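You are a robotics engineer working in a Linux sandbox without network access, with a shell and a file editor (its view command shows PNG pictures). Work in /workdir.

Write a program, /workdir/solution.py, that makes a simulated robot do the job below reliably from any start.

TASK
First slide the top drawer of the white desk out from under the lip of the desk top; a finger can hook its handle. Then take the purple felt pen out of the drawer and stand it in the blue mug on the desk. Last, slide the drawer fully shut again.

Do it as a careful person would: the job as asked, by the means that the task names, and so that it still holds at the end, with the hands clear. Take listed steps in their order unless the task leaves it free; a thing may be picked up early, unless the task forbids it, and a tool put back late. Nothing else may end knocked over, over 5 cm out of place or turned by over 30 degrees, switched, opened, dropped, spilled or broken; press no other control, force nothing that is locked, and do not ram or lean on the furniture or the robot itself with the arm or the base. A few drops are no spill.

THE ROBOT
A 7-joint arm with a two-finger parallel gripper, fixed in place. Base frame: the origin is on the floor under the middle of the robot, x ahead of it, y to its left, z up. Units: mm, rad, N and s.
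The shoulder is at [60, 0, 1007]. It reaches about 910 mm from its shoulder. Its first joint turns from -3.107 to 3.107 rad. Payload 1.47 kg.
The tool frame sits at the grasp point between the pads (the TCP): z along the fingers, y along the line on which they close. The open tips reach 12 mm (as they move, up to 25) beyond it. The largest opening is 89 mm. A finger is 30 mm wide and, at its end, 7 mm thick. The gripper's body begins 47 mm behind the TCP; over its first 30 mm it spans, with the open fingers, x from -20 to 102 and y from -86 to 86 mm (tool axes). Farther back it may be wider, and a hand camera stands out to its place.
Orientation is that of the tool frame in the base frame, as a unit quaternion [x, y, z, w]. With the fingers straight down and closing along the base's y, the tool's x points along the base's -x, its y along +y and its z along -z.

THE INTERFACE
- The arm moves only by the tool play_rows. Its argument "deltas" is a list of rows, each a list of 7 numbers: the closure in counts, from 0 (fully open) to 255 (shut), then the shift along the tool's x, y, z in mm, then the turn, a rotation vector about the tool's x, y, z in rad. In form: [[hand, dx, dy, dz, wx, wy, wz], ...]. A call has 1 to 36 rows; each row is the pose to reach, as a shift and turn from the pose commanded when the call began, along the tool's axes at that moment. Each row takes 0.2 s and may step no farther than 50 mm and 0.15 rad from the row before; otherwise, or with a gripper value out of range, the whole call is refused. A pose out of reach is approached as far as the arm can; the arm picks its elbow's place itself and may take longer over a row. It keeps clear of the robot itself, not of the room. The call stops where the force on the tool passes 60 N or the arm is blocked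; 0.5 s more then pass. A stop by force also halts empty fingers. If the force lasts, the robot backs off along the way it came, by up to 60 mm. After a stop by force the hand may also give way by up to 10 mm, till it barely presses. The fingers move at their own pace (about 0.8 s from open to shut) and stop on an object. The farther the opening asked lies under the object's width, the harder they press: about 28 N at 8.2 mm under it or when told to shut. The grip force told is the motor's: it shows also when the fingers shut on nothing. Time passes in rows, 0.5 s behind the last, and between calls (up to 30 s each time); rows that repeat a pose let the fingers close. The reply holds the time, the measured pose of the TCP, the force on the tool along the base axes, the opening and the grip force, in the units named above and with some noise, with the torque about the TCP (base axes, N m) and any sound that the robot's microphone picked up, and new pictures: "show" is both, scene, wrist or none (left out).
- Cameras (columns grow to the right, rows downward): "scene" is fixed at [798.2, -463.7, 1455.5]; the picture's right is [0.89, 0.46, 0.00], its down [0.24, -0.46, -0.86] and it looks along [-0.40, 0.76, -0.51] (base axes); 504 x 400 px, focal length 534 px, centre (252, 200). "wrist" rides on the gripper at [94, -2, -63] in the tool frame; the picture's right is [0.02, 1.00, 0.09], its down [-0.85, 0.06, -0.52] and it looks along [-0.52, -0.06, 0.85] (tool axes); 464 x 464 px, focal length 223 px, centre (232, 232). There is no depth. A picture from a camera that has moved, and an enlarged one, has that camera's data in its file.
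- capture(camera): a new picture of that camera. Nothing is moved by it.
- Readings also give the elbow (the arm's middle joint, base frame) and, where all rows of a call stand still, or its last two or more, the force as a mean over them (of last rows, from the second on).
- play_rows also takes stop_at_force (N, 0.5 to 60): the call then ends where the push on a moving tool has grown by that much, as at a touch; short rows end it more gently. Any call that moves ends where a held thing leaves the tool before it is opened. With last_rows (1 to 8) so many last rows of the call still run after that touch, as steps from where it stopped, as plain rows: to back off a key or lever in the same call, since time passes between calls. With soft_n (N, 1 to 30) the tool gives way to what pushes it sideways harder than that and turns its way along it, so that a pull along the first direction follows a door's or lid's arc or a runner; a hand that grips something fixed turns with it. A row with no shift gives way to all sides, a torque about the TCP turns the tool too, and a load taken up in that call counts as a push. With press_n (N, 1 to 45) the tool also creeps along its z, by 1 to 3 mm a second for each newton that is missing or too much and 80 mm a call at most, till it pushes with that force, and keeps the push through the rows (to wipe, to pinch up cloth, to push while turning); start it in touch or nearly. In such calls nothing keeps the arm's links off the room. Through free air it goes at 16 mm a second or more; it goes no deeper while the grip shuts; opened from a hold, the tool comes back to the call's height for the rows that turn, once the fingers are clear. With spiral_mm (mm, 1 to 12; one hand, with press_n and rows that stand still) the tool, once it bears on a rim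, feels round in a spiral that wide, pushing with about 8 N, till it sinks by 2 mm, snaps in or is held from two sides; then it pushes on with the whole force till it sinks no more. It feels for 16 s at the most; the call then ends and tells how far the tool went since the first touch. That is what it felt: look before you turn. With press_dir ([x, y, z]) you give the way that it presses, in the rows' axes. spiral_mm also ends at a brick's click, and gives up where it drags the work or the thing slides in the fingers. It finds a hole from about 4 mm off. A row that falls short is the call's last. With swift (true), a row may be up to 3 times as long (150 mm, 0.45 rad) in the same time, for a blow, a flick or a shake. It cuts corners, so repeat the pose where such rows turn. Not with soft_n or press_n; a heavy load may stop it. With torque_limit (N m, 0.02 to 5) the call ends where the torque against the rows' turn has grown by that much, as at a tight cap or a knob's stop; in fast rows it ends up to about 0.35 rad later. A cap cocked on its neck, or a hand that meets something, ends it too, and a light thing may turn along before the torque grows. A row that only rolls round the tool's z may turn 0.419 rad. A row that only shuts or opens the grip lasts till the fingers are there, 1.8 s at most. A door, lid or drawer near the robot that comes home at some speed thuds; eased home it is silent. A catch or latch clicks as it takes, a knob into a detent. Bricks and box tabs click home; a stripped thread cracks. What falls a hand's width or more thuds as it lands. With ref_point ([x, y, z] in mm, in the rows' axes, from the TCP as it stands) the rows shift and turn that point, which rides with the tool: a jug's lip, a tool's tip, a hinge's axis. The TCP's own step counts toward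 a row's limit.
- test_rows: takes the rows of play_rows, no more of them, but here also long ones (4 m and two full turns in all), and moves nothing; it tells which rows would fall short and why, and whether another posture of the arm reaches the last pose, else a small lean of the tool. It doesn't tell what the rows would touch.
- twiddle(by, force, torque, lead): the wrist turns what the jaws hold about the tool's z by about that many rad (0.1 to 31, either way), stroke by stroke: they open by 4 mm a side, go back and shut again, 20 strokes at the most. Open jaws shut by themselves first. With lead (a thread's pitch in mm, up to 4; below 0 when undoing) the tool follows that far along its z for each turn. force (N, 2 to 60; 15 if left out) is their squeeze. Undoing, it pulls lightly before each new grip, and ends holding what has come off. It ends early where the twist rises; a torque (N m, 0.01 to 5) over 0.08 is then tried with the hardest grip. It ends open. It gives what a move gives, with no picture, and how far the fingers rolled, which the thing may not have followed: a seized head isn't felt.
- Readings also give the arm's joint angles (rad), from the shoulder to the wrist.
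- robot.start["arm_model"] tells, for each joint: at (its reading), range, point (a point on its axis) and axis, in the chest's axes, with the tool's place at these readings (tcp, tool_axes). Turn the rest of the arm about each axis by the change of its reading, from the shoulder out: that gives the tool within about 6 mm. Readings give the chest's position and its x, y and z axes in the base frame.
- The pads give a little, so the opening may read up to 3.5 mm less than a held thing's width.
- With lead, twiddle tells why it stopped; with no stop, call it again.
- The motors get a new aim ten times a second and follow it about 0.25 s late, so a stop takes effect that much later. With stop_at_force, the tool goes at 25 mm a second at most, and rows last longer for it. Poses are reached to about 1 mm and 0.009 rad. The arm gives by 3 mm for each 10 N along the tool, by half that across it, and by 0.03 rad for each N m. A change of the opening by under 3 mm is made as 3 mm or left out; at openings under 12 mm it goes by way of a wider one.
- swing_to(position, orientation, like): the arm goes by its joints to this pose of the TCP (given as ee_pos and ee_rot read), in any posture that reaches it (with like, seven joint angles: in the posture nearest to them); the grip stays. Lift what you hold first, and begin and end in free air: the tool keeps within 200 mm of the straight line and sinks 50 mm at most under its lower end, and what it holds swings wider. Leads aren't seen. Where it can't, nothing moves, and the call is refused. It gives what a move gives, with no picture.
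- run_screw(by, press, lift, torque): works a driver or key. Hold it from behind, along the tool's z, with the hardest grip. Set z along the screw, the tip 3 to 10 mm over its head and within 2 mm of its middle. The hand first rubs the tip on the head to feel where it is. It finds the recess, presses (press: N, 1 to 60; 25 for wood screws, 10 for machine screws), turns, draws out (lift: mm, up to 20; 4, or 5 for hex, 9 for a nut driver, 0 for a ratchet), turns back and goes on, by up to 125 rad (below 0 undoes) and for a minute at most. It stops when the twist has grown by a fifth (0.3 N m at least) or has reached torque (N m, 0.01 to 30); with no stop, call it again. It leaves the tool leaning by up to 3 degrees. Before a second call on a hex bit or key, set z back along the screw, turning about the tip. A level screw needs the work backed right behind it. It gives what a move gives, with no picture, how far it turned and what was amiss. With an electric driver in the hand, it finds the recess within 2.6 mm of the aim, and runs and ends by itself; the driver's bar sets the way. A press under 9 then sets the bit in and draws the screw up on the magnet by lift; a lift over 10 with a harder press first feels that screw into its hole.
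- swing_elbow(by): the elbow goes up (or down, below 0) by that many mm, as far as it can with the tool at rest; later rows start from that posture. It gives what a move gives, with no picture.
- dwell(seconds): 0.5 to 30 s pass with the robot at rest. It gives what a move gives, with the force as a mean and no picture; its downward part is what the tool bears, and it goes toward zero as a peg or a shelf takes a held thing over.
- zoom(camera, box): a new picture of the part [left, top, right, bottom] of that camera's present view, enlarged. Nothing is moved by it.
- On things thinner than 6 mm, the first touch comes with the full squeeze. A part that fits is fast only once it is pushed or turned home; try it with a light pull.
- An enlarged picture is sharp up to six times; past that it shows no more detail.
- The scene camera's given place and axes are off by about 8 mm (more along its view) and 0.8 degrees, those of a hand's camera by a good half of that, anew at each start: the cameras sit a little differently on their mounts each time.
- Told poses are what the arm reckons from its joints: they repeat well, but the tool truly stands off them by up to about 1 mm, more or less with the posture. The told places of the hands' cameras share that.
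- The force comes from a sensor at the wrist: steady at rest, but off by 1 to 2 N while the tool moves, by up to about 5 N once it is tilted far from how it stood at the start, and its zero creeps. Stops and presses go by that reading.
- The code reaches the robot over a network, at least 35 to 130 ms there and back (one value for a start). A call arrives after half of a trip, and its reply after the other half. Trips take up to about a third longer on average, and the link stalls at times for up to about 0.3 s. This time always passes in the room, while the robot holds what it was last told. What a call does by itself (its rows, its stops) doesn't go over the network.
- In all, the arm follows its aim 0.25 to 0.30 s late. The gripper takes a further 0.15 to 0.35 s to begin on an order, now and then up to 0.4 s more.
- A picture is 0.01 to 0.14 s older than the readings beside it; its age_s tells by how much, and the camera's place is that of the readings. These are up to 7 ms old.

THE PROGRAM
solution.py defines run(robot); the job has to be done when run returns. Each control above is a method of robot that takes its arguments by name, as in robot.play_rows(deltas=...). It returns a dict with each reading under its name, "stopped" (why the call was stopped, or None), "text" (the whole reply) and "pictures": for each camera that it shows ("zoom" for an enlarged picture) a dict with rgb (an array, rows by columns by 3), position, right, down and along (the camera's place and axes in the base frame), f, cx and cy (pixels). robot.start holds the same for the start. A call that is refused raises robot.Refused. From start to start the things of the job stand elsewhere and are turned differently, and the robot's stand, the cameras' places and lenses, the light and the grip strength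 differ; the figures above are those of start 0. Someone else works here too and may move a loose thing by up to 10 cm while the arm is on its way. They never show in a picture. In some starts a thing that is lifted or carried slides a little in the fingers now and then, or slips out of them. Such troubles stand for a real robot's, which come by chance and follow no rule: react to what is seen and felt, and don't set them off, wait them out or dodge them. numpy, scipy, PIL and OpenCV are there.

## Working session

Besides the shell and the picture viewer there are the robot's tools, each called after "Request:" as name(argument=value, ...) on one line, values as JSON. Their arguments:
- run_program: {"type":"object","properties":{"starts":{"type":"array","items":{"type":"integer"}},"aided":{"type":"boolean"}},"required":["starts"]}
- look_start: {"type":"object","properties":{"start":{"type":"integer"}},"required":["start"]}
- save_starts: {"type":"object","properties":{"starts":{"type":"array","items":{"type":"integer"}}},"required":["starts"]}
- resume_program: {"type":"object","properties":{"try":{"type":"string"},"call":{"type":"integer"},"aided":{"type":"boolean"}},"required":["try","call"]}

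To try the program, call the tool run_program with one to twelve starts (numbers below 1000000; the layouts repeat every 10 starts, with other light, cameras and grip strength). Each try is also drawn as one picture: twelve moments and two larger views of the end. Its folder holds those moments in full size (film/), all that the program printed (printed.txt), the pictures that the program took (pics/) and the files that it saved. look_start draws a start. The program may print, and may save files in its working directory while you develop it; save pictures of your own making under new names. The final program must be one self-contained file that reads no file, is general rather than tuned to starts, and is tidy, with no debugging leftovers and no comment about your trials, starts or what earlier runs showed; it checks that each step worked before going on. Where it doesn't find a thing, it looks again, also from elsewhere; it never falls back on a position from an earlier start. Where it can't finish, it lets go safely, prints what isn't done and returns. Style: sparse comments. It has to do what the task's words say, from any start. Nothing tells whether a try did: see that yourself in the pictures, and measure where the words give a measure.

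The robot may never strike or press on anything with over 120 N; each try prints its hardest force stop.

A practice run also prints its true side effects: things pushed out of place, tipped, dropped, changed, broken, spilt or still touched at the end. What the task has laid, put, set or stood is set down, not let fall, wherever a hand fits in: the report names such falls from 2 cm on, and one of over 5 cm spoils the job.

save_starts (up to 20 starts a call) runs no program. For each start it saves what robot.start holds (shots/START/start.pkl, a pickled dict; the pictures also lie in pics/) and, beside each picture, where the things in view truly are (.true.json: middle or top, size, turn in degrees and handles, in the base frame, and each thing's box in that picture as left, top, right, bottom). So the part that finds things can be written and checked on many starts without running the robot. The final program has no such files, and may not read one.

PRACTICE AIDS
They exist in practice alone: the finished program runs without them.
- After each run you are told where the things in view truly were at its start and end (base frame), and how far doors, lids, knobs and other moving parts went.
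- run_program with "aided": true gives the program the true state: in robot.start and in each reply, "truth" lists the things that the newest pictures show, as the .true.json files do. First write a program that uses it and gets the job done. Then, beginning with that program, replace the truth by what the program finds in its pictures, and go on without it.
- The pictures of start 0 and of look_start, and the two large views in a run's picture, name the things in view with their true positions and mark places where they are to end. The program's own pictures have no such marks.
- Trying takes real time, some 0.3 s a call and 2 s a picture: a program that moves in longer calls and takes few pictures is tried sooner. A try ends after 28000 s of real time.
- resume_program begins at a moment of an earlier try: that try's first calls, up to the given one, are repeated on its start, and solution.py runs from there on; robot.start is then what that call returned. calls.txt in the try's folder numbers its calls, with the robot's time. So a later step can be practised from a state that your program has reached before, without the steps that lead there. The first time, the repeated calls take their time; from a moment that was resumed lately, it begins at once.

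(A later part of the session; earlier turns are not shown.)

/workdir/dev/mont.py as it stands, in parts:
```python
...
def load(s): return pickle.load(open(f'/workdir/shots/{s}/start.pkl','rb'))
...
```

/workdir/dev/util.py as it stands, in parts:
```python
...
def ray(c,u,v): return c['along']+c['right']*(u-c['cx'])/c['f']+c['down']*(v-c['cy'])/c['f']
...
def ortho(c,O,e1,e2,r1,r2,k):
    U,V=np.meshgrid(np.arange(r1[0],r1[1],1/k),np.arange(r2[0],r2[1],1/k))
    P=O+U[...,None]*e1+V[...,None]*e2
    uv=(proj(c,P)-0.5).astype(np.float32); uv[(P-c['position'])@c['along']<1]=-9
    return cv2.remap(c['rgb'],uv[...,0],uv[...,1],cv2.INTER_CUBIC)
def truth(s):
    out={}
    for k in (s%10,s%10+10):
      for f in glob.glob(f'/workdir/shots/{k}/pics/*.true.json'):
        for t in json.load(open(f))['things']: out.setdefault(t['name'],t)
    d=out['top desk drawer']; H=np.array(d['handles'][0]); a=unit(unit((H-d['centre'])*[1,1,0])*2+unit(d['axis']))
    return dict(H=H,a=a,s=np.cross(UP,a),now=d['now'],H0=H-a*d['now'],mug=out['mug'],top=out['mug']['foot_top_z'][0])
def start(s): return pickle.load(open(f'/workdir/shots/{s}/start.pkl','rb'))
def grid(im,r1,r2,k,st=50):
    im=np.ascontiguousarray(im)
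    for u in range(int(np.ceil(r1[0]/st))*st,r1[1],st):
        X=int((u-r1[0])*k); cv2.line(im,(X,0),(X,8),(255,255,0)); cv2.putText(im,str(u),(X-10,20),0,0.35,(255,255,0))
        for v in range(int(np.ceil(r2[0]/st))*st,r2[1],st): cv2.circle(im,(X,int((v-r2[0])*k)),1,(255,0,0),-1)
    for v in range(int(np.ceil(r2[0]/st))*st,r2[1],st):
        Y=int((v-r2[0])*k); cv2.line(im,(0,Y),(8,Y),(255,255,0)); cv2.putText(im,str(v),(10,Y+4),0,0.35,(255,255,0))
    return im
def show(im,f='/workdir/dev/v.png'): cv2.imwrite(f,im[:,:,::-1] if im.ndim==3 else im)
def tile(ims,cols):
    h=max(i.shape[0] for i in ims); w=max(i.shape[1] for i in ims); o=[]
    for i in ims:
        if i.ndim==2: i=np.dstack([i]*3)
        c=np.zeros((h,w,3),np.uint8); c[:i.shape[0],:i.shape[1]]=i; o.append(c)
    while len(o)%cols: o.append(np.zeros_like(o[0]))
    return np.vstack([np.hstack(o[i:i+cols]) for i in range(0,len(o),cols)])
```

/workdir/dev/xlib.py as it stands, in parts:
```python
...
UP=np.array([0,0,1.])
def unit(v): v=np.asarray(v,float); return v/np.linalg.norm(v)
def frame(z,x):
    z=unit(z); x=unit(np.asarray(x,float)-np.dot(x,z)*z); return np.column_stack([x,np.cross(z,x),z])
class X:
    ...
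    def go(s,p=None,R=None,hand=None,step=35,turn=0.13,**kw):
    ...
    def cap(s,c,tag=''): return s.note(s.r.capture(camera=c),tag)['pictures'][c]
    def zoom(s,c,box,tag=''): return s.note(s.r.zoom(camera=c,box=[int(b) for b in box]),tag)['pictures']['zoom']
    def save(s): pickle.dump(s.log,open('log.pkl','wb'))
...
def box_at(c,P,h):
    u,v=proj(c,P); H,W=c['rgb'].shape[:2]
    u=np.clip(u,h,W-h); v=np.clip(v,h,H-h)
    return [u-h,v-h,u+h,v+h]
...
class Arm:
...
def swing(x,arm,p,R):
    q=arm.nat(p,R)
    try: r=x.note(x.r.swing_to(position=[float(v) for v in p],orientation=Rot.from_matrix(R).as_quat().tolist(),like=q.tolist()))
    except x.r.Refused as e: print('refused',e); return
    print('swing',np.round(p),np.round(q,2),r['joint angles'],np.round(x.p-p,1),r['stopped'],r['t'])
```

View /workdir/dev/v.png

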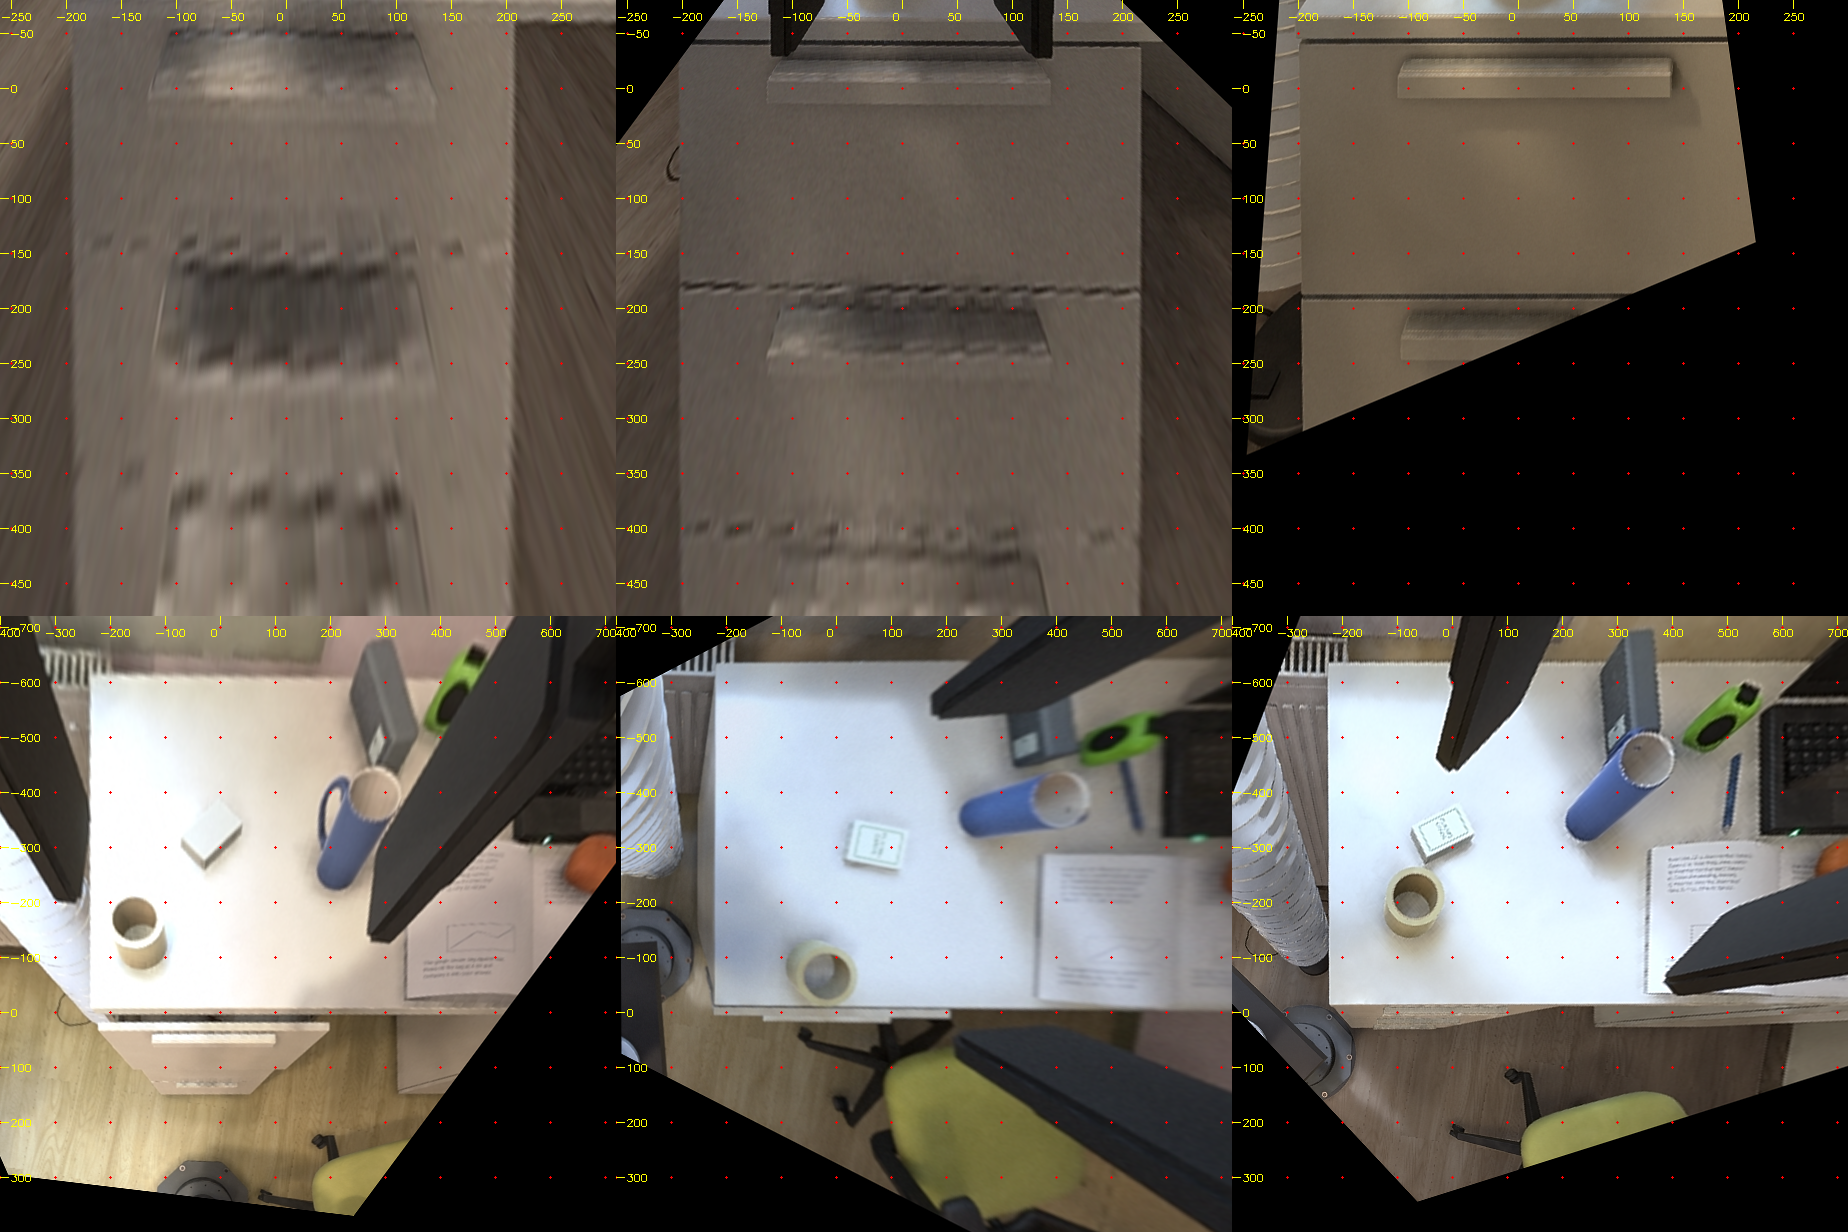

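```bash
cd /workdir; cat > dev/e1.py <<'E'
def run(robot):
    x=X(robot); arm=Arm(robot.start)
    out=[]
    try:
        d=x.truth['top desk drawer']; H=np.array(d['handles'][0]); a=unit((H-d['centre'])*[1,1,0]); s=np.cross(UP,a)
        D=np.column_stack([s,a,UP]); W=lambda *v:H+D@np.array(v,float)
        def probe(tag,p0,p1,R,back=True):
            x.go(W(*p0),R); r=x.go(W(*p1),R,step=1.5,stop_at_force=3)
            out.append(f"{tag} {np.round(D.T@(x.p-H),1)} {bool(r['stopped'])} {r['ft_force']}")
            if back: x.go(W(*p0),R)
        R=frame(-UP,s)
        swing(x,arm,W(130,-20,250),R)
        probe('desk open',(130,0,80),(130,0,45),R)
        x.go(W(0,54,100),R)
        probe('htop open',(0,58,45),(0,58,0),R,False); x.zoom('scene',box_at(robot.start['pictures']['scene'],x.p,35)); x.cap('wrist'); x.go(W(0,60,100),R)
        x.go(hand=255)
        probe('desk shut',(130,-30,95),(130,-30,55),R)
        x.go(W(0,120,150),R)
        R=frame(-a,s)
        swing(x,arm,W(0,100,100),R)
        for z in (-40,-24,-20,-16,-12,-6,0,10,14,18,22,40):
            probe(f'front z{z}',(0,45,z),(0,5,z),R)
        for aa in (30,24,19):
            x.go(W(0,45,-35),R); probe(f'under a{aa}',(0,aa,-35),(0,aa,0),R)
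        x.go(W(0,45,-35),R); x.go(W(0,45,35),R); probe('over',(0,22,35),(0,22,0),R)
        x.go(W(0,45,35),R); x.go(W(165,45,0),R); probe('end+',(165,22,0),(100,22,0),R); x.go(W(165,45,0),R)
        x.go(W(-165,45,0),R); probe('end-',(-165,22,0),(-100,22,0),R); probe('face-',(-165,35,0),(-165,0,0),R); x.go(W(-165,65,0),R)
    finally: x.save(); print('\n'.join(out))
E
cat dev/xlib.py dev/e1.py > solution.py
```

```text
(no output)
```

Request:
run_program(starts=[7], aided=true)

```text
start 7: the program ran to its end; ended at 157 s after 83 calls; force stops 0; side effects: none; picture: runs/009_start7/film.png
truly, at the start (base frame, mm): top desk drawer middle [465.0, 476.0, 599.0], slid to 0.0 (shut 0.0, open 374.0); mug middle [661.0, 571.0, 816.0], turned -28.0 degrees; packing tape roll middle [441.0, 397.0, 792.0], turned -90.0 degrees
truly, at the end (base frame, mm): 
truly, parts that move: top desk drawer slides from 0 (shut) to 374 (open) mm: 0 at the start, 0 to 0 on the way, -0 at the end
 gap 0.0 q [-0.1, 1.3, 0.2, 1.2, 1.3, 1.5, -1.0] stopped in row 20: the force on the tool changed by as much 
go [650. 276. 719.] err [-0.5  0.5  0.5] 0.001 F [-0.5, 0.2, 0.6] gap 0.0 q [-0.1, 1.4, 0.2, 1.1, 1.3, 1.5, -0.9] 
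go [653. 253. 719.] err [ 0.9 -0.2 -0.2] 0.003 F [-0.1, -0.3, 0.6] gap 0.0 q [-0.1, 1.4, 0.2, 1.1, 1.3, 1.5, -0.9] 
go [324. 221. 719.] err [-0.5 -1.2  1.7] 0.007 F [0.0, -0.1, 0.8] gap 0.0 q [-0.3, 0.9, 0.2, 2.4, 1.3, 1.4, -1.7] 
go [322. 244. 719.] err [-0.8  1.   0.4] 0.003 F [-0.8, 0.3, 1.0] gap 0.0 q [-0.2, 0.9, 0.2, 2.4, 1.4, 1.4, -1.7] 
go [387. 250. 719.] err [-40.1  -3.5   0.2] 0.004 F [-0.8, 0.2, 0.7] gap 0.0 q [-0.2, 0.9, 0.2, 2.3, 1.4, 1.4, -1.6] stopped in row 19: the force on the tool changed by as much 
go [322. 244. 719.] err [ 1.  -0.2  0.2] 0.006 F [-0.4, 0.1, 0.9] gap 0.0 q [-0.3, 0.9, 0.2, 2.4, 1.4, 1.4, -1.7] 
go [323. 231. 719.] err [-1.1  0.  -0.2] 0.004 F [-0.7, 0.1, 0.8] gap 0.0 q [-0.3, 0.9, 0.2, 2.4, 1.3, 1.4, -1.7] 
go [320. 266. 719.] err [ 0.9 -8.5  0.2] 0.003 F [-0.4, -0.8, 0.8] gap 0.0 q [-0.2, 0.9, 0.2, 2.4, 1.4, 1.4, -1.7] stopped in row 21: the force on the tool changed by as much 
go [323. 231. 719.] err [0.3 0.1 0. ] 0.003 F [-0.3, -0.2, 0.5] gap 0.0 q [-0.3, 0.9, 0.2, 2.4, 1.3, 1.4, -1.7] 
go [326. 201. 719.] err [-0.3  0.2 -0.4] 0.006 F [0.0, -0.2, 0.8] gap 0.0 q [-0.3, 0.9, 0.1, 2.3, 1.3, 1.4, -1.7] 
desk open [130.8  -0.4  62.4] True [0.6, 0.0, 0.7]
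htop open [-0.4 57.9 14.5] True [0.2, 0.0, 0.3]
desk shut [130.  -30.1  74.6] True [0.4, 0.4, 0.6]
front z-40 [  0.1   9.5 -39.7] True [0.1, -0.5, 1.3]
front z-24 [  0.5  19.1 -23.9] True [-0.2, -0.2, 1.5]
front z-20 [  0.4  25.1 -20.6] True [-0.1, -1.2, 0.7]
front z-16 [  0.4  27.3 -16.2] True [-0.1, -0.9, 1.1]
front z-12 [ -0.3  27.4 -12.2] True [0.4, -0.7, 1.0]
front z-6 [ 0.2 26.9 -6.1] True [-0.4, -0.4, 1.1]
front z0 [ 0.  27.4  0.2] True [-0.2, -0.4, 1.0]
front z10 [ 0.5 27.4 10.5] True [-0.3, -0.5, 0.9]
front z14 [-0.4 25.2 15. ] True [-0.5, -0.4, 1.3]
front z18 [ 0.9 19.4 17.2] True [-0.2, -1.0, 0.8]
front z22 [ 0.  17.3 22. ] True [-0.4, -0.7, 0.9]
front z40 [ 0.1 12.2 39.9] True [-0.5, -0.7, 0.9]
under a30 [-0.3 29.5  0.3] False [-0.2, 0.1, 0.4]
under a24 [  0.3  23.9 -20.4] True [-0.2, -0.4, -1.0]
under a19 [  0.2  19.8 -20.6] True [-0.4, -0.9, -0.4]
over [ 0.  21.4 16.6] True [0.1, 0.0, 1.2]
end+ [139.8  22.   -0.4] True [0.4, -0.1, 0.7]
end- [-140.3   21.5    0.2] True [-0.8, 0.2, 0.7]
face- [-164.9    8.6    0.2] True [-0.4, -0.8, 0.8]
```

```bash
cd /workdir; python3 - <<'E'
import sys; sys.path.insert(0,'/workdir/dev')
from util import *
ims=[]
for s,cam in ((2,'scene'),(19,'scene'),(3,'wrist')):
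    c=start(s)['pictures'][cam]; c['rgb']=(255*(c['rgb']/255)**.6).astype(np.uint8); ims.append(grid(ortho(c,UP*740,np.array([1.,0,0]),np.array([0,1.,0]),(-300,300),(-300,300),1),(-300,300),(-300,300),1))
L=pickle.load(open('/workdir/runs/003_start7/log.pkl','rb'))
zs=[l for l in L if 'zoom' in l['pictures'] and l['pictures']['zoom']['rgb'].shape[0]==400]
for l,ax in ((zs[0],1),(zs[2],0),(zs[3],1)):
    c=l['pictures']['zoom']; ims.append(grid(ortho(c,l['p'],l['R'][:,ax],l['R'][:,2],(-170,170),(-300,40),1.76),(-170,170),(-300,40),1.76,20))
show(tile(ims,3))
# lamp top centre, picked by eye in the scene pictures
pts={0:(386,8),3:(404,26),6:(308,85),7:(190,16),11:(293,22)}
A=[];b=[]
for s,(u,v) in pts.items():
    T=truth(s); c=start(s)['pictures']['scene']; D=np.column_stack([T['s'],T['a'],UP]); o=D.T@(c['position']-T['H0']); d=unit(D.T@ray(c,u,v)); M=np.eye(3)-np.outer(d,d); A.append(M); b.append(M@o)
P=np.linalg.lstsq(np.vstack(A),np.hstack(b),rcond=None)[0]; print(P,[round(np.linalg.norm(M@P-v)) for M,v in zip(A,b)])
E
```

```text
[-393.15715866 -366.76663446  474.68896887] [2, 15, 11, 3, 19]
```

View /workdir/dev/v.png

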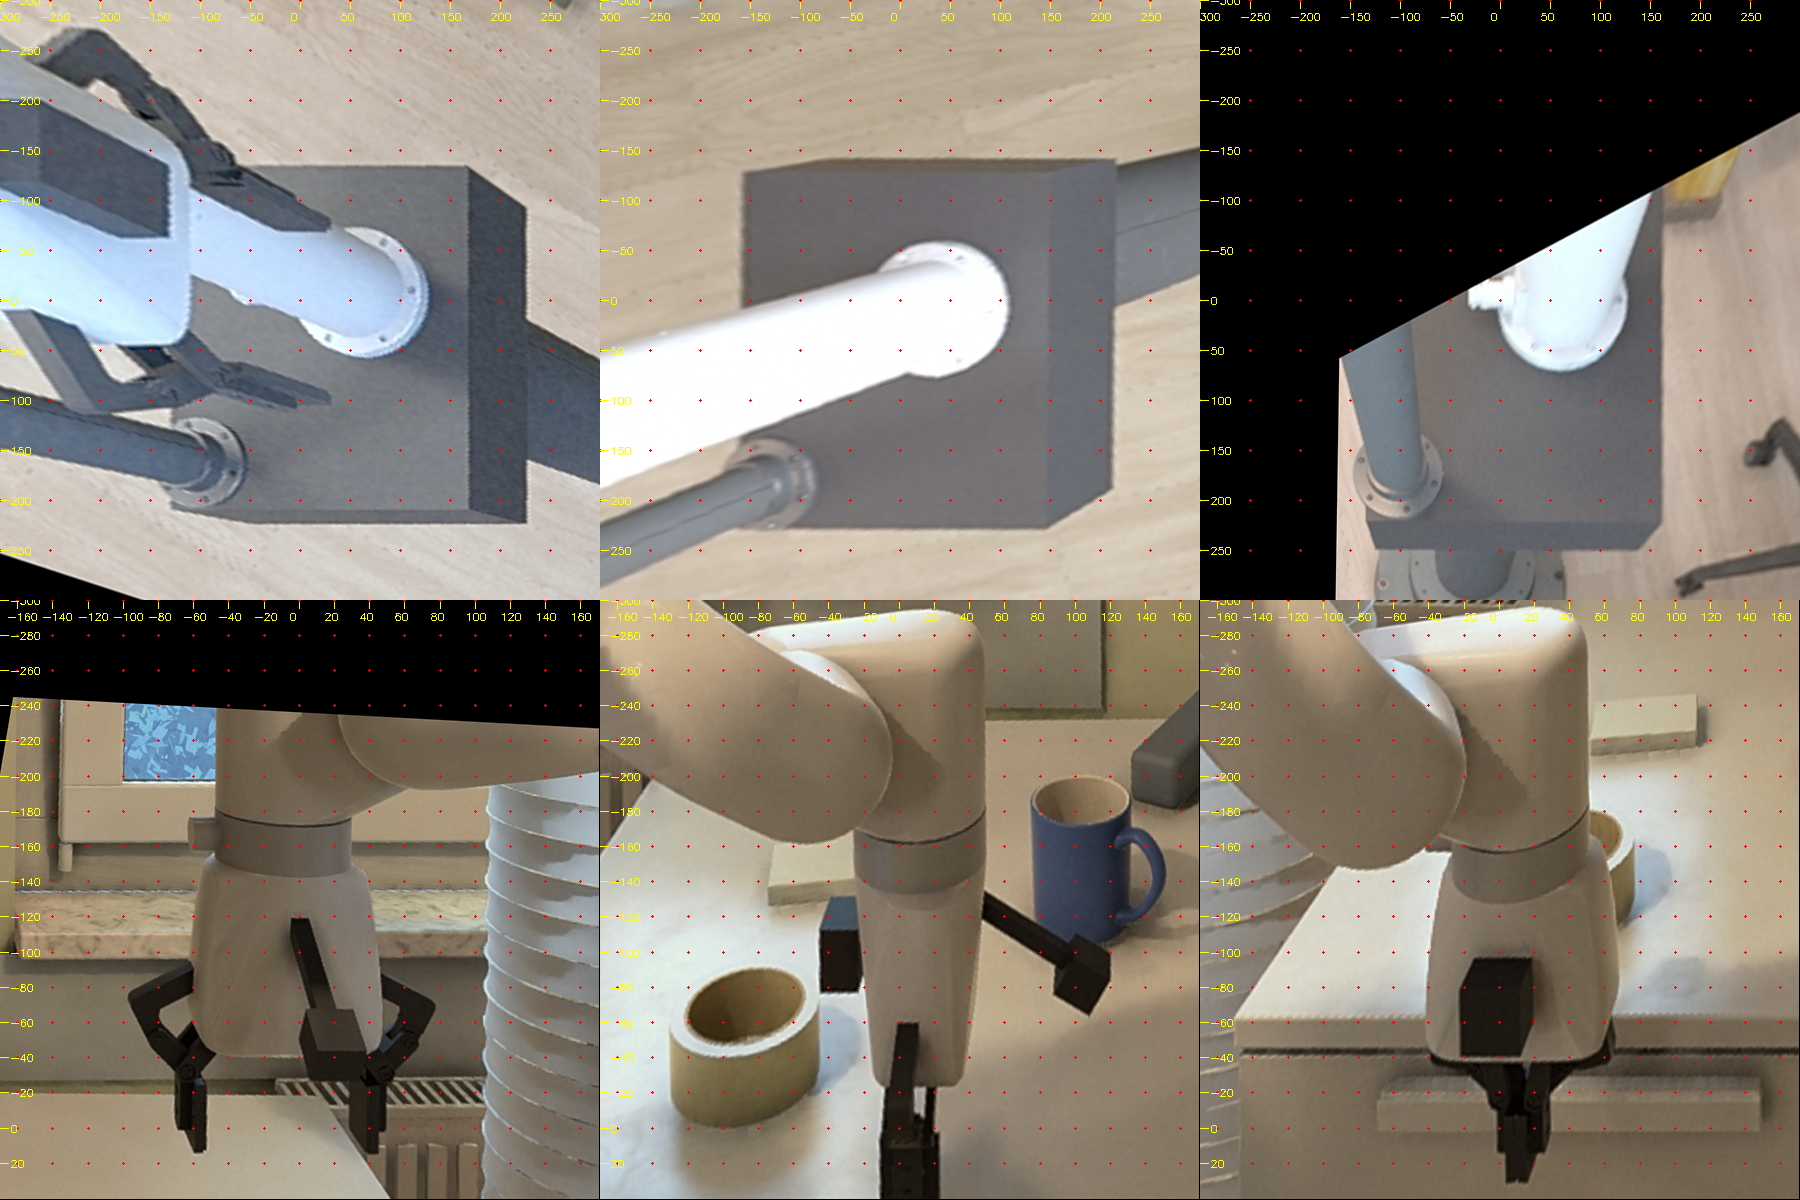

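```bash
mkdir -p /workdir/src; cd /workdir; cat > src/a_base.py <<'E'
"""Open the desk's top drawer, stand the purple felt pen in the blue mug, shut the drawer."""
import itertools

import cv2
import numpy as np
from scipy import ndimage
from scipy.optimize import least_squares, minimize
from scipy.spatial.transform import Rotation

EX, EY, EZ = np.eye(3)

# The desk's shape in its own frame: x to the right of the drawer's middle,
# y inward from the shut drawer's face, z up from the desk top.
TOP_LEFT, TOP_RIGHT, TOP_FRONT, TOP_BACK, TOP_THICK = -222.0, 1200.0, -3.0, 610.0, 20.0
FRONT_HALF, FRONT_THICK, FRONT_TOP, FRONT_BOTTOM = 215.0, 18.0, -25.0, -258.0
BOX_HALF, BOX_TOP, BOX_FLOOR, BOX_DEPTH = 182.0, -60.0, -236.0, 380.0
HANDLE_HALF, HANDLE_OUT, HANDLE_TOP, HANDLE_BOTTOM = 125.0, 18.3, -39.7, -63.7
MUG_RADIUS, MUG_HEIGHT = 39.0, 95.0
PEN_LENGTH, PEN_RADIUS = 136.0, 5.5

MAX_GAP = 88.8
FINGER_HALF = 15.0


class Failed(Exception):
    """A step that could not be done."""


def unit(v):
    v = np.asarray(v, float)
    return v / np.linalg.norm(v, axis=-1, keepdims=True)


def turn(axis, degrees):
    return Rotation.from_rotvec(unit(axis) * np.radians(degrees)).as_matrix()


def frame(z, x):
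    z = unit(z)
    x = unit(x - np.dot(x, z) * z)
    return np.column_stack([x, np.cross(z, x), z])


def heading(degrees):
    return turn(EZ, degrees) @ EX


def tip_reach(gap):
    """How far the fingertips stand beyond the TCP."""
    return float(np.interp(gap, [0, 20, 40, 60, 75, MAX_GAP], [24.6, 24.6, 23.3, 20.4, 16.9, 12.4]))


class Desk:
    def __init__(self, origin, yaw, opening=0.0):
        self.origin = np.array(origin, float)
        self.yaw = float(yaw)
        self.opening = float(opening)
        self.axes = turn(EZ, yaw)
        self.right, self.inward = self.axes[:, 0], self.axes[:, 1]

    def world(self, points):
        return np.asarray(points, float) @ self.axes.T + self.origin

    def local(self, points):
        return (np.asarray(points, float) - self.origin) @ self.axes
E
cat > src/b_arm.py <<'E'
# ---------------------------------------------------------------- arm and room

class Arm:
    """Kinematics for whole batches of postures."""

    def __init__(self, start):
        model = start["arm_model"]
        chest, axes = np.array(start["chest position"]), np.array(start["chest axes"]).T
        self.at = np.array(model["at"])
        self.low, self.high = np.array(model["range"]).T
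        self.points = np.array(model["point"]) @ axes.T + chest
        self.axes = unit(np.array(model["axis"]) @ axes.T)
        self.tcp = axes @ model["tcp"] + chest
        self.tool = Rotation.from_matrix(axes @ np.array(model["tool_axes"]).T).as_matrix()
        self.skew = [np.cross(np.eye(3), axis) for axis in self.axes]
        self.shoulder = self.points[0]

    def forward(self, q):
        """TCP, tool axes, joint points and joint axes."""
        rot, shift = np.tile(np.eye(3), (len(q), 1, 1)), np.zeros((len(q), 3))
        points, axes = [], []
        for point, axis, skew, angle in zip(self.points, self.axes, self.skew, (q - self.at).T):
            points.append(rot @ point + shift)
            axes.append(rot @ axis)
            angle = angle[:, None, None]
            rot = rot @ (np.eye(3) + np.sin(angle) * skew + (1 - np.cos(angle)) * (skew @ skew))
            shift = points[-1] - rot @ point
        return rot @ self.tcp + shift, rot @ self.tool, np.stack(points, 1), np.stack(axes, 1)

    def follow(self, pos, rot, q, rounds=8, upright=0):
        """Postures near q for these poses, and each one's room to the joint limits (-1: no posture)."""
        q = np.array(q, float)
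        for step in range(rounds + 1):
            tcp, tool, points, axes = self.forward(q)
            twist = Rotation.from_matrix(rot @ tool.transpose(0, 2, 1)).as_rotvec()
            miss = np.hstack([(pos - tcp) / 300, twist])
            if step == rounds:
                break
            jac = np.concatenate([np.cross(axes, tcp[:, None] - points) / 300, axes], 2)
            normal = jac @ jac.transpose(0, 2, 1) + 3e-4 * np.eye(7)
            pull = jac @ miss[:, :, None]
            if step < upright:
                normal[:, 2, 2] += 0.05
                pull[:, 2, 0] -= 0.05 * q[:, 2]
            change = np.linalg.solve(normal, pull)[:, :, 0]
            q += change / np.maximum(1, abs(change).max(1, keepdims=True) / 0.4)
            if step < upright:
                q[:, 6] = (q[:, 6] + np.pi) % (2 * np.pi) - np.pi
                q[:, 3] = np.clip(q[:, 3], 0.5, self.high[3])
        room = np.minimum(q - self.low, self.high - q).min(1)
        room = np.minimum(room, q[:, 3] - 0.5)
        return q, np.where(np.linalg.norm(miss, axis=1) < 4e-3, room, -1.0)

    def solve(self, pos, rot):
        """Elbow-up postures for these poses."""
        seed = np.tile([0, 0.3, 0, 1.7, 0, 1.1, 0.0], (len(pos), 1))
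        seed[:, 0] = np.arctan2(pos[:, 1] - self.shoulder[1], pos[:, 0] - self.shoulder[0])
        rest = self.forward(seed)[1].transpose(0, 2, 1) @ rot
        seed[:, 6] = np.arctan2(rest[:, 1, 0] - rest[:, 0, 1], rest[:, 0, 0] + rest[:, 1, 1])
        return self.follow(pos, rot, seed, rounds=26, upright=22)

    def balls(self, q, gap):
        """Centres and radii of balls that cover the hand and wrist, and the rest of the arm."""
        tcp, tool, points, axes = self.forward(q)
        shape = hand_shape(gap)
        hand = tcp[:, None] + shape[:, :3] @ tool.transpose(0, 2, 1)
        elbow, wrist, along, side = points[:, 3], points[:, 5], axes[:, 4], -axes[:, 5]
        near = [wrist, wrist + 42 * side, (wrist + tcp - 247 * tool[:, :, 2]) / 2, wrist - 55 * along + 42 * side]
        far = [wrist - 115 * along + 25 * side, wrist - 180 * along, wrist - 250 * along,
               elbow, elbow - 70 * axes[:, 3], (points[:, 1] + points[:, 2]) / 2]
        return ((np.concatenate([hand, np.stack(near, 1)], 1), np.r_[shape[:, 3], 48, 48, 46, 44]),
                (np.stack(far, 1), np.array([50, 50, 62, 62, 62, 70.0])))


def hand_shape(gap):
    """Balls (x, y, z, radius) in the tool frame; the fingertips are left out."""
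    balls = [(98, 0, -74, 24), (65, 0, -102, 12), (-40, 0, -90, 23), (-40, 0, -114, 23)]
    balls += [(0, 0, z, 41) for z in (-130, -160, -190, -220, -255)]
    for side in (-1, 1):
        balls += [(0, side * 30, -64, 27), (0, side * 24, -92, 33), (0, side * 16, -125, 37),
                  (0, side * (gap / 2 + 32), -62 - gap / 8, 14),
                  (0, side * (gap / 2 + 8), tip_reach(gap) - 45, 17)]
    return np.array(balls, float)


def box_distance(points, low, high):
    out = np.maximum(np.array(low) - points, points - np.array(high))
    return np.linalg.norm(np.maximum(out, 0), axis=-1) + np.minimum(out.max(-1), 0)


def post_distance(points, centre, radius, top):
    side = np.linalg.norm(points[..., :2] - centre[:2], axis=-1) - radius
    above = points[..., 2] - top
    return np.hypot(np.maximum(side, 0), np.maximum(above, 0)) + np.minimum(np.maximum(side, above), 0)


def stand_distance(points):
    return box_distance(points, (-145, -135, 0), (165, 225, 740))


class Room:
    """What the arm has to keep clear of."""

    def __init__(self, arm):
        self.arm = arm
        self.desk = None
        self.mug = None

    def distance(self, points, opening=None):
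        if self.desk is None:
            return points[..., 2] - 900
        p = self.desk.local(points)
        face = -(self.desk.opening if opening is None else opening)
        boxes = [((TOP_LEFT, TOP_FRONT, -800), (TOP_RIGHT, TOP_BACK, 0)),
                 ((-FRONT_HALF, face, FRONT_BOTTOM), (FRONT_HALF, face + FRONT_THICK, FRONT_TOP)),
                 ((-HANDLE_HALF, face - HANDLE_OUT, HANDLE_BOTTOM), (HANDLE_HALF, face, HANDLE_TOP)),
                 ((-BOX_HALF - 16, face, FRONT_BOTTOM), (-BOX_HALF, 0, BOX_TOP)),
                 ((BOX_HALF, face, FRONT_BOTTOM), (BOX_HALF + 16, 0, BOX_TOP)),
                 ((-BOX_HALF, face, FRONT_BOTTOM), (BOX_HALF, 0, BOX_FLOOR + 2 * PEN_RADIUS)),
                 ((540, 280, 0), (TOP_RIGHT, TOP_BACK, 280)),      # laptop
                 ((-2000, TOP_BACK, -800), (2000, 2000, 2000))]    # wall
        found = [box_distance(p, low, high) for low, high in boxes]
        found.append(post_distance(p, np.array([-393, 352]), 135, 440))  # floor lamp
        if self.mug is not None:
            found.append(post_distance(points, self.mug, MUG_RADIUS, self.desk.origin[2] + MUG_HEIGHT))
        return np.min(found, 0)

    def clearance(self, q, gap, opening=None):
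        (hand, hand_radii), (links, link_radii) = self.arm.balls(q, gap)
        points, radii = np.concatenate([hand, links], 1), np.r_[hand_radii, link_radii]
        free = np.minimum(self.distance(points, opening), stand_distance(points))
        free = np.minimum(free, post_distance(points, np.array([-100, 170]), 30, 2000))  # the robot's mast
        column = post_distance(hand, self.arm.shoulder, 65, self.arm.shoulder[2])
        joint = np.linalg.norm(hand - self.arm.shoulder, axis=-1) - 115
        return np.minimum((free - radii).min(1), (np.minimum(column, joint) - hand_radii).min(1))

    def trace(self, path, rot, gap, openings=None, q=None):
        """First and last postures, least joint room and least clearance along straight paths."""
        first, room = self.arm.solve(path[0], rot) if q is None else self.arm.follow(path[0], rot, q)
        q, clear = first, np.inf
        for pos, opening in zip(path, [None] * len(path) if openings is None else openings):
            last, (q, left) = q, self.arm.follow(pos, rot, q, rounds=5)
            room = np.where(abs(q - last).max(1) < 0.7, np.minimum(room, left), -1.0)
            clear = np.minimum(clear, self.clearance(q, gap, opening))
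        return first, q, room, clear


class Hand:
    """Moves the tool and keeps track of the commanded pose."""

    def __init__(self, robot, room):
        self.robot, self.room, self.arm = robot, room, room.arm
        self.note(robot.start)
        self.aim, self.aim_rot = self.pos, self.rot
        self.closure = 0

    def note(self, reply):
        self.pos = np.array(reply["ee_pos"], float)
        self.rot = Rotation.from_quat(reply["ee_rot"]).as_matrix()
        self.q = np.array(reply["joint angles"], float)
        self.force = np.array(reply["ft_force"], float)
        self.gap = float(reply["finger_gap"])
        return reply

    def line(self, pos, rot=None, step=25.0, touch=None):
        """Move in a straight line; tells whether the move was stopped on the way."""
        pos, rot = np.asarray(pos, float), self.aim_rot if rot is None else rot
        options = {} if touch is None else {"stop_at_force": touch}
        while True:
            way = pos - self.aim
            twist = Rotation.from_matrix(self.aim_rot.T @ rot).as_rotvec()
            count = max(1, int(np.ceil(max(np.linalg.norm(way) / step, np.linalg.norm(twist) / 0.1))))
            shares = np.arange(1, min(count, 36) + 1) / count
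            rows = [[self.closure, *(share * np.r_[way @ self.aim_rot, twist]).tolist()] for share in shares]
            reply = self.note(self.robot.play_rows(deltas=rows, **options))
            if "out of reach" in reply["text"]:
                self.aim, self.aim_rot = self.pos, self.rot
                raise Failed("a pose is out of the arm's reach")
            share = shares[-1]
            if reply["stopped"]:
                share = (self.pos - self.aim) @ way / max(way @ way, 1.0)
            self.aim = self.aim + share * way
            self.aim_rot = self.aim_rot @ Rotation.from_rotvec(np.clip(share, 0, 1) * twist).as_matrix()
            if reply["stopped"] or count <= 36:
                return bool(reply["stopped"])

    def shift(self, way, **options):
        return self.line(self.aim + way, **options)

    def rest(self, rows=2):
        self.note(self.robot.play_rows(deltas=[[self.closure, 0, 0, 0, 0, 0, 0]] * rows))

    def grip(self, gap):
        closure = int(round(np.clip(255 * (1 - gap / MAX_GAP), 0, 255)))
        if closure != self.closure:
            self.closure = closure
            self.rest(3)

    def swing(self, q, depth=2):
        pos, rot = (value[0] for value in self.arm.forward(q[None])[:2])
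        try:
            reply = self.note(self.robot.swing_to(
                position=pos.tolist(), orientation=Rotation.from_matrix(rot).as_quat().tolist(), like=q.tolist()))
        except self.robot.Refused as refusal:
            if depth == 0:
                raise Failed(f"the arm can't swing there: {refusal}") from None
            self.swing((self.q + q) / 2, depth - 1)
            self.swing(q, depth - 1)
            return
        if reply["stopped"]:
            self.aim, self.aim_rot = self.pos, self.rot
            raise Failed(reply["stopped"])
        self.aim, self.aim_rot = pos, rot

    def route_clearance(self, route):
        """Least clearance on the way, of the arm and of the fingertips over the things on the desk."""
        q = np.vstack([np.linspace(a, b, 16) for a, b in zip(route, route[1:])])
        tcp, tool = self.arm.forward(q)[:2]
        tips = tcp + 15 * tool[:, :, 2]
        ends = np.linalg.norm(tips[:, None, :2] - tips[[0, -1], :2], axis=2).min(1)
        free = self.room.distance(tips) - np.minimum(self.gap / 2 + 50, 2 * ends)
        return np.minimum(self.room.clearance(q, self.gap), free).min()

    def travel(self, q):
        """Go to a posture through free air, by way of raised poses where needed."""
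        ends = np.array([self.q, q])
        pos, rot = self.arm.forward(ends)[:2]
        enough = min(25, *(self.route_clearance([end, end]) - 3 for end in ends))
        routes = [[self.q, q]]
        for lift in (60, 130, 220):
            raised, room = self.arm.follow(pos + lift * EZ, rot, ends)
            routes.append([self.q, *raised[room > 0.03], q])
        tucked = np.array([[end[0], -0.3, 0, 1.9, 0, 1.55, end[6]] for end in ends])
        routes.append([self.q, *tucked, q])
        scores = [min(self.route_clearance(route), enough) for route in routes]
        if max(scores) < min(enough, 3):
            raise Failed("there is no clear way for the arm")
        for posture in routes[int(np.argmax(scores))][1:]:
            self.swing(posture)
E
cat > dev/e2.py <<'E'
import pickle
def desk_from_truth(tr):
    d=[t for t in tr if t['name']=='top desk drawer'][0]; H=np.array(d['handles'][0]); a=unit(unit((H-d['centre'])*[1,1,0])*2+unit(d['axis']))
    return Desk(H-a*(d['now']+15.6)+50*EZ,np.degrees(np.arctan2(-a[1],-a[0]))-90,d['now'])
def free_travel(desk):
    xs=np.linspace(-FRONT_HALF,FRONT_HALF,30)
    for o in np.arange(60,365,5):
        if stand_distance(desk.world([(x,-o-HANDLE_OUT*(abs(x)<140),-50) for x in xs])).min()<20: break
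    return o-5
def hook_pose(desk,end,tilt,slant,flip):
    e=-end*desk.right; t,s=np.radians([tilt,slant])
    h=e*np.cos(s)+desk.inward*np.sin(s); n=e*np.sin(s)-desk.inward*np.cos(s)
    z=h*np.sin(t)-EZ*np.cos(t); u=h*np.cos(t)+EZ*np.sin(t)
    return frame(z,flip*u), 12.4*z+15*u-44.4*n
def plan(room):
    desk=room.desk; best=None
    opts=list(itertools.product((-1,1),(45,35,55),(45,52),(1,-1)))
    P=[hook_pose(desk,*o) for o in opts]; R=np.array([p[0] for p in P]); off=np.array([p[1] for p in P])
    for goal in np.arange(free_travel(desk),150,-15):
        op=np.linspace(desk.opening,goal,7)
        path=[desk.world([(o[0]*118,-v-7,-64) for o in opts])-off for v in op]
        side=np.array([o[0]*desk.right*22 for o in opts])
        path=[path[0]+side-40*desk.inward+30*EZ]+path+[path[-1]+side,path[-1]+side-10*desk.inward+60*EZ]
        q0,q1,rm,cl=room.trace(path,R,MAX_GAP,[op[0],*op,op[-1],op[-1]])
        ok=(rm>0.15)&(cl>3)
        if ok.any():
            sc=np.minimum(rm,0.5)-np.array([abs(o[1]-45)*.01+abs(o[2]-45)*.02+(o[3]<0)*.1 for o in opts])
            i=np.argmax(np.where(ok,sc,-9)); print('free',free_travel(desk),'goal',goal,opts[i],rm[i].round(2),cl[i].round(),q0[i].round(1),q1[i].round(1),ok.sum())
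            return opts[i],R[i],off[i],q0[i],goal
def run(robot):
    arm=Arm(robot.start); room=Room(arm); hand=Hand(robot,room)
    desk=room.desk=desk_from_truth(robot.start['truth'])
    o,R,off,q0,goal=plan(room); e=-o[0]*desk.right
    def rep(t): print(t,desk.local(hand.pos+off).round(1),((hand.force-f0)@desk.axes).round(1),(hand.pos-hand.aim).round(1))
    hand.travel(q0); f0=hand.force
    hand.line(desk.world((o[0]*140,-desk.opening-22,-64))-off); hand.rest(); f0=hand.force; rep('pre')
    st=hand.line(desk.world((o[0]*140,-desk.opening-3,-64))-off,step=1.5,touch=3); rep(f'face {st}')
    hand.shift(-desk.inward*1.5)
    st=hand.shift(e*34,step=1.5,touch=7); rep(f'seat {st}')
    done=desk.opening
    for k in range(12):
        d=min(20 if k==0 else 60,goal-done)
        if d<1: break
        push=-(hand.force-f0)@e
        st=hand.shift(-desk.inward*d+e*np.clip((7-push)/5,-1.5,1.5),step=5 if k==0 else 10); done+=d; rep(f'pull {st}')
    hand.shift(-e*22,step=5); desk.opening=goal
    hand.shift(-desk.inward*10+60*EZ); hand.shift(80*EZ)
    cands=[]
    for az in range(0,360,30):
        x=heading(az); R=frame(-EZ*np.cos(.35)+x*np.sin(.35),x); cands.append((desk.world((0,-goal/2,190))-R@[90,0,-63],R))
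    q,rm=arm.solve(np.array([c[0] for c in cands]),np.array([c[1] for c in cands])); cl=room.clearance(q,MAX_GAP)
    hand.travel(q[np.argmax(np.where((cl>15)&(rm>.15),-abs(q-hand.q).sum(1),-99))])
    r=robot.capture(camera='wrist'); robot.zoom(camera='wrist',box=[112,72,352,312])
    for t in r['truth']:
        if t['name']=='felt pen': print('PEN',(desk.local(t['centre'])+[0,goal,0]).round(),round((t['yaw']-desk.yaw+180)%360-180))
E
cat src/a_base.py src/b_arm.py dev/e2.py > solution.py
python3 - <<'E'
import sys,time; sys.path.insert(0,'/workdir'); sys.path.insert(0,'/workdir/dev')
import solution as S, json,glob,pickle
for s in range(10):
    st=pickle.load(open(f'shots/{s}/start.pkl','rb')); tr=sum([json.load(open(f))['things'] for f in glob.glob(f'shots/{s}/pics/*.true.json')],[])
    room=S.Room(S.Arm(st)); room.desk=S.desk_from_truth(tr); t=time.time(); print(s,end=' '); S.plan(room)
print(time.time()-t)
E
```

```text
0 free 330 goal 330 (1, 45, 45, -1) 0.42 11.0 [ 0.3  0.7 -0.   2.   1.4  0.8  0.7] [ 0.   0.2 -0.3  2.7  1.1  0.9  0.3] 6
1 free 350 goal 350 (1, 45, 45, -1) 0.62 14.0 [ 0.2  0.6 -0.   2.   1.2  0.9  0.7] [-0.1  0.2 -0.3  2.5  0.9  1.   0.3] 8
2 free 305 goal 305 (1, 45, 45, -1) 0.98 11.0 [-0.3  0.7  0.   1.9  0.9  1.   0.6] [-0.6  0.5 -0.3  2.1  0.7  1.2  0.3] 8
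3 free 235 goal 235 (1, 45, 45, -1) 0.92 14.0 [0.5 0.7 0.  2.  1.  1.  0.5] [ 0.4  0.5 -0.1  2.2  0.8  1.1  0.4] 10
4 free 340 goal 250 (1, 45, 45, -1) 0.31 4.0 [-0.5  0.4 -0.   2.4  1.4  0.8  0.4] [-0.7  0.  -0.3  2.8  1.   0.9  0.3] 1
5 free 355 goal 355 (-1, 45, 45, -1) 0.34 14.0 [-0.4  0.2 -0.   2.8  1.9  0.8  0.1] [-0.8  0.5 -0.4  2.2  1.1  1.1  0.4] 6
6 free 270 goal 270 (1, 45, 45, -1) 0.96 14.0 [-1.2  0.6  0.   2.   0.9  1.   0.5] [-1.4  0.5 -0.2  2.2  0.6  1.2  0.3] 7
7 free 355 goal 355 (-1, 45, 45, -1) 0.31 11.0 [ 0.4  0.2 -0.   2.8  2.6  0.6  0.1] [-0.1  0.3 -0.6  2.5  1.3  1.   0.4] 9
8 free 355 goal 355 (-1, 45, 45, -1) 0.29 8.0 [-1.2  0.2  0.   2.9  1.9  0.8  0.1] [-1.6  0.6 -0.4  2.1  1.   1.2  0.4] 6
9 free 315 goal 315 (1, 45, 45, -1) 1.03 11.0 [-1.1  0.8 -0.   1.8  0.9  1.1  0.7] [-1.4  0.5 -0.3  2.1  0.7  1.3  0.3] 8
0.04512286186218262
```

Request:
run_program(starts=[7,3,4], aided=true)

```text
start 7: the program ran to its end; ended at 42 s after 23 calls; force stops 0; side effects: none; picture: runs/010_start7/film.png
truly, at the start (base frame, mm): top desk drawer middle [465.0, 476.0, 599.0], slid to 0.0 (shut 0.0, open 374.0); mug middle [661.0, 571.0, 816.0], turned -28.0 degrees; packing tape roll middle [441.0, 397.0, 792.0], turned -90.0 degrees
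truly, at the end (base frame, mm): top desk drawer middle [480.0, 319.0, 599.0], slid to 157.7 (shut 0.0, open 374.0); felt pen middle [444.0, 273.0, 539.0], turned -122.0 degrees; mug middle [661.0, 571.0, 816.0], turned -28.0 degrees; packing tape roll middle [441.0, 397.0, 792.0], turned -90.0 degrees; felt pen middle [360.0, 370.0, 539.0], turned 9.0 degrees; felt pen middle [512.0, 386.0, 539.0], turned 0.0 degrees; felt pen middle [357.0, 409.0, 539.0], turned 4.0 degrees
truly, parts that move: top desk drawer slides from 0 (shut) to 374 (open) mm: 0 at the start, 0 to 157.7 on the way, 157.7 at the end; left chair armrest slides from -30 (shut) to 30 (open) mm: -0.1 at the start, -0.1 to -0.1 on the way, -0.1 at the end
free 355 goal 355 (-1, 45, 45, -1) 0.31 11.0 [ 0.4  0.2 -0.   2.8  2.6  0.6  0.1] [-0.1  0.3 -0.6  2.5  1.3  1.   0.4] 9
pre [-140.3  -21.9  -64.3] [0. 0. 0.] [-0.3  0.1 -0.3]
face False [-140.1   -3.8  -64.1] [-0.1 -2.1  0.1] [-0.  -0.8 -0.1]
seat True [-115.9   -4.2  -64.8] [-1.3 -1.3  0.6] [-0.   0.3 -0.8]
pull False [-119.8  -10.6  -63.6] [-10.3  19.6   0.2] [-6.3 13.4  0.4]
pull False [-120.8  -71.4  -63.7] [-10.4  19.7   2.2] [-6.6 12.6  0.3]
pull False [-122.3 -132.2  -64.7] [-10.   19.5   1.5] [-7.3 11.6 -0.7]
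pull False [-116.1 -203.9  -64.3] [ 0.3 -0.1  0. ] [ 0.6  0.6 -0.3]
pull False [-114.6 -264.7  -64.2] [ 0.3 -0.4 -0.1] [ 0.7 -0.2 -0.2]
pull False [-113.2 -324.2  -64.5] [-0.1 -0.2  0.4] [ 0.6  0.3 -0.5]
pull False [-112.6 -359.5  -64. ] [ 0.2 -0.2  0.5] [-0.2  0.   0. ]
PEN [ -41.  334. -230.] -127
PEN [-115.  439. -230.] 4
PEN [  38.  440. -230.] -5
PEN [-114.  478. -230.] -1

start 3: the program ran to its end; ended at 32 s after 19 calls; force stops 0; side effects: none; picture: runs/010_start3/film.png
truly, at the start (base frame, mm): top desk drawer middle [249.0, 613.0, 581.0], slid to 70.4 (shut 0.0, open 374.0); felt pen middle [134.0, 523.0, 520.0], turned -25.0 degrees; mug middle [284.0, 663.0, 798.0], turned -117.0 degrees; packing tape roll middle [115.0, 598.0, 774.0], turned -69.0 degrees
truly, at the end (base frame, mm): top desk drawer middle [250.0, 450.0, 581.0], slid to 233.6 (shut 0.0, open 374.0); felt pen middle [136.0, 360.0, 520.0], turned -25.0 degrees; mug middle [284.0, 663.0, 798.0], turned -117.0 degrees; packing tape roll middle [115.0, 598.0, 774.0], turned -69.0 degrees; felt pen middle [286.0, 443.0, 520.0], turned -4.0 degrees; felt pen middle [286.0, 480.0, 520.0], turned -3.0 degrees; felt pen middle [132.0, 440.0, 520.0], turned 4.0 degrees; felt pen middle [133.0, 479.0, 520.0], turned 0.0 degrees; felt pen middle [142.0, 516.0, 520.0], turned -3.0 degrees; felt pen middle [139.0, 549.0, 520.0], turned 0.0 degrees
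truly, parts that move: top desk drawer slides from 0 (shut) to 374 (open) mm: 70.4 at the start, 69 to 234.6 on the way, 233.6 at the end; left chair armrest slides from -30 (shut) to 30 (open) mm: -0.1 at the start, -0.1 to -0.1 on the way, -0.1 at the end
free 235 goal 235 (1, 45, 45, -1) 0.92 14.0 [0.5 0.7 0.  2.  1.  1.  0.5] [ 0.4  0.5 -0.1  2.2  0.8  1.1  0.4] 10
pre [139.9 -92.5 -64.3] [0. 0. 0.] [-0.1 -0.2 -0.3]
face False [139.8 -73.9 -64.1] [-0.4 -0.6 -0.9] [-0.2 -0.6 -0.1]
seat True [115.5 -75.3 -64. ] [ 0.3 -0.8 -0.9] [ 0.  -0.4  0. ]
pull False [115.7 -94.6 -63.9] [ 2.8  1.  -1.8] [1.5 0.3 0.1]
pull False [ 115.6 -155.3  -63.9] [ 3.4  0.4 -1.8] [ 2.4 -0.4  0.1]
pull False [ 115.2 -214.7  -64.2] [ 5.1  0.3 -2.6] [ 2.7  0.2 -0.2]
pull False [ 115.3 -239.4  -64.2] [ 6.   0.3 -3. ] [ 3.1  0.1 -0.2]
PEN [-116.   92. -231.] -26
PEN [  35.  174. -231.] -5
PEN [  36.  211. -231.] -4
PEN [-119.  172. -231.] 3
PEN [-117.  211. -231.] -1
PEN [-108.  248. -231.] -4
PEN [-111.  281. -231.] -1

start 4: the program ran to its end; ended at 36 s after 21 calls; force stops 0; side effects: none; picture: runs/010_start4/film.png
truly, at the start (base frame, mm): top desk drawer middle [707.0, 66.0, 594.0], slid to 30.2 (shut 0.0, open 374.0); felt pen middle [678.0, 91.0, 534.0], turned 76.0 degrees; mug middle [844.0, -130.0, 812.0], turned 52.0 degrees
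truly, at the end (base frame, mm): 
truly, parts that move: top desk drawer slides from 0 (shut) to 374 (open) mm: 30.2 at the start, 30.2 to 246.5 on the way, 246.5 at the end; left chair armrest slides from -30 (shut) to 30 (open) mm: -0.1 at the start, -0.1 to -0.1 on the way, -0.1 at the end
free 340 goal 250 (1, 45, 45, -1) 0.31 4.0 [-0.5  0.4 -0.   2.4  1.4  0.8  0.4] [-0.7  0.  -0.3  2.8  1.   0.9  0.3] 1
pre [139.8 -52.2 -64.6] [0. 0. 0.] [-0.1  0.2 -0.6]
face False [140.3 -34.1 -64.4] [ 0.3 -1.9 -0.4] [-0.8 -0.4 -0.4]
seat True [116.1 -35.  -63.6] [ 1.3 -0.6 -0.6] [-0.3 -0.   0.4]
pull False [116.1 -52.8 -63.7] [ 3.4  4.7 -2.9] [ 2.  -0.8  0.3]
pull False [ 116.3 -112.1  -63.9] [ 5.2  4.8 -3.3] [ 2.8 -1.7  0.1]
pull False [ 116.3 -172.6  -63.9] [ 5.   4.4 -2.3] [ 2.4 -2.1  0.1]
pull False [ 116.5 -232.4  -64.1] [ 5.7  4.5 -2.6] [ 2.6 -2.7 -0.1]
pull False [ 116.4 -251.6  -64. ] [ 6.3  5.3 -2.9] [ 3.3 -2.8  0. ]
```

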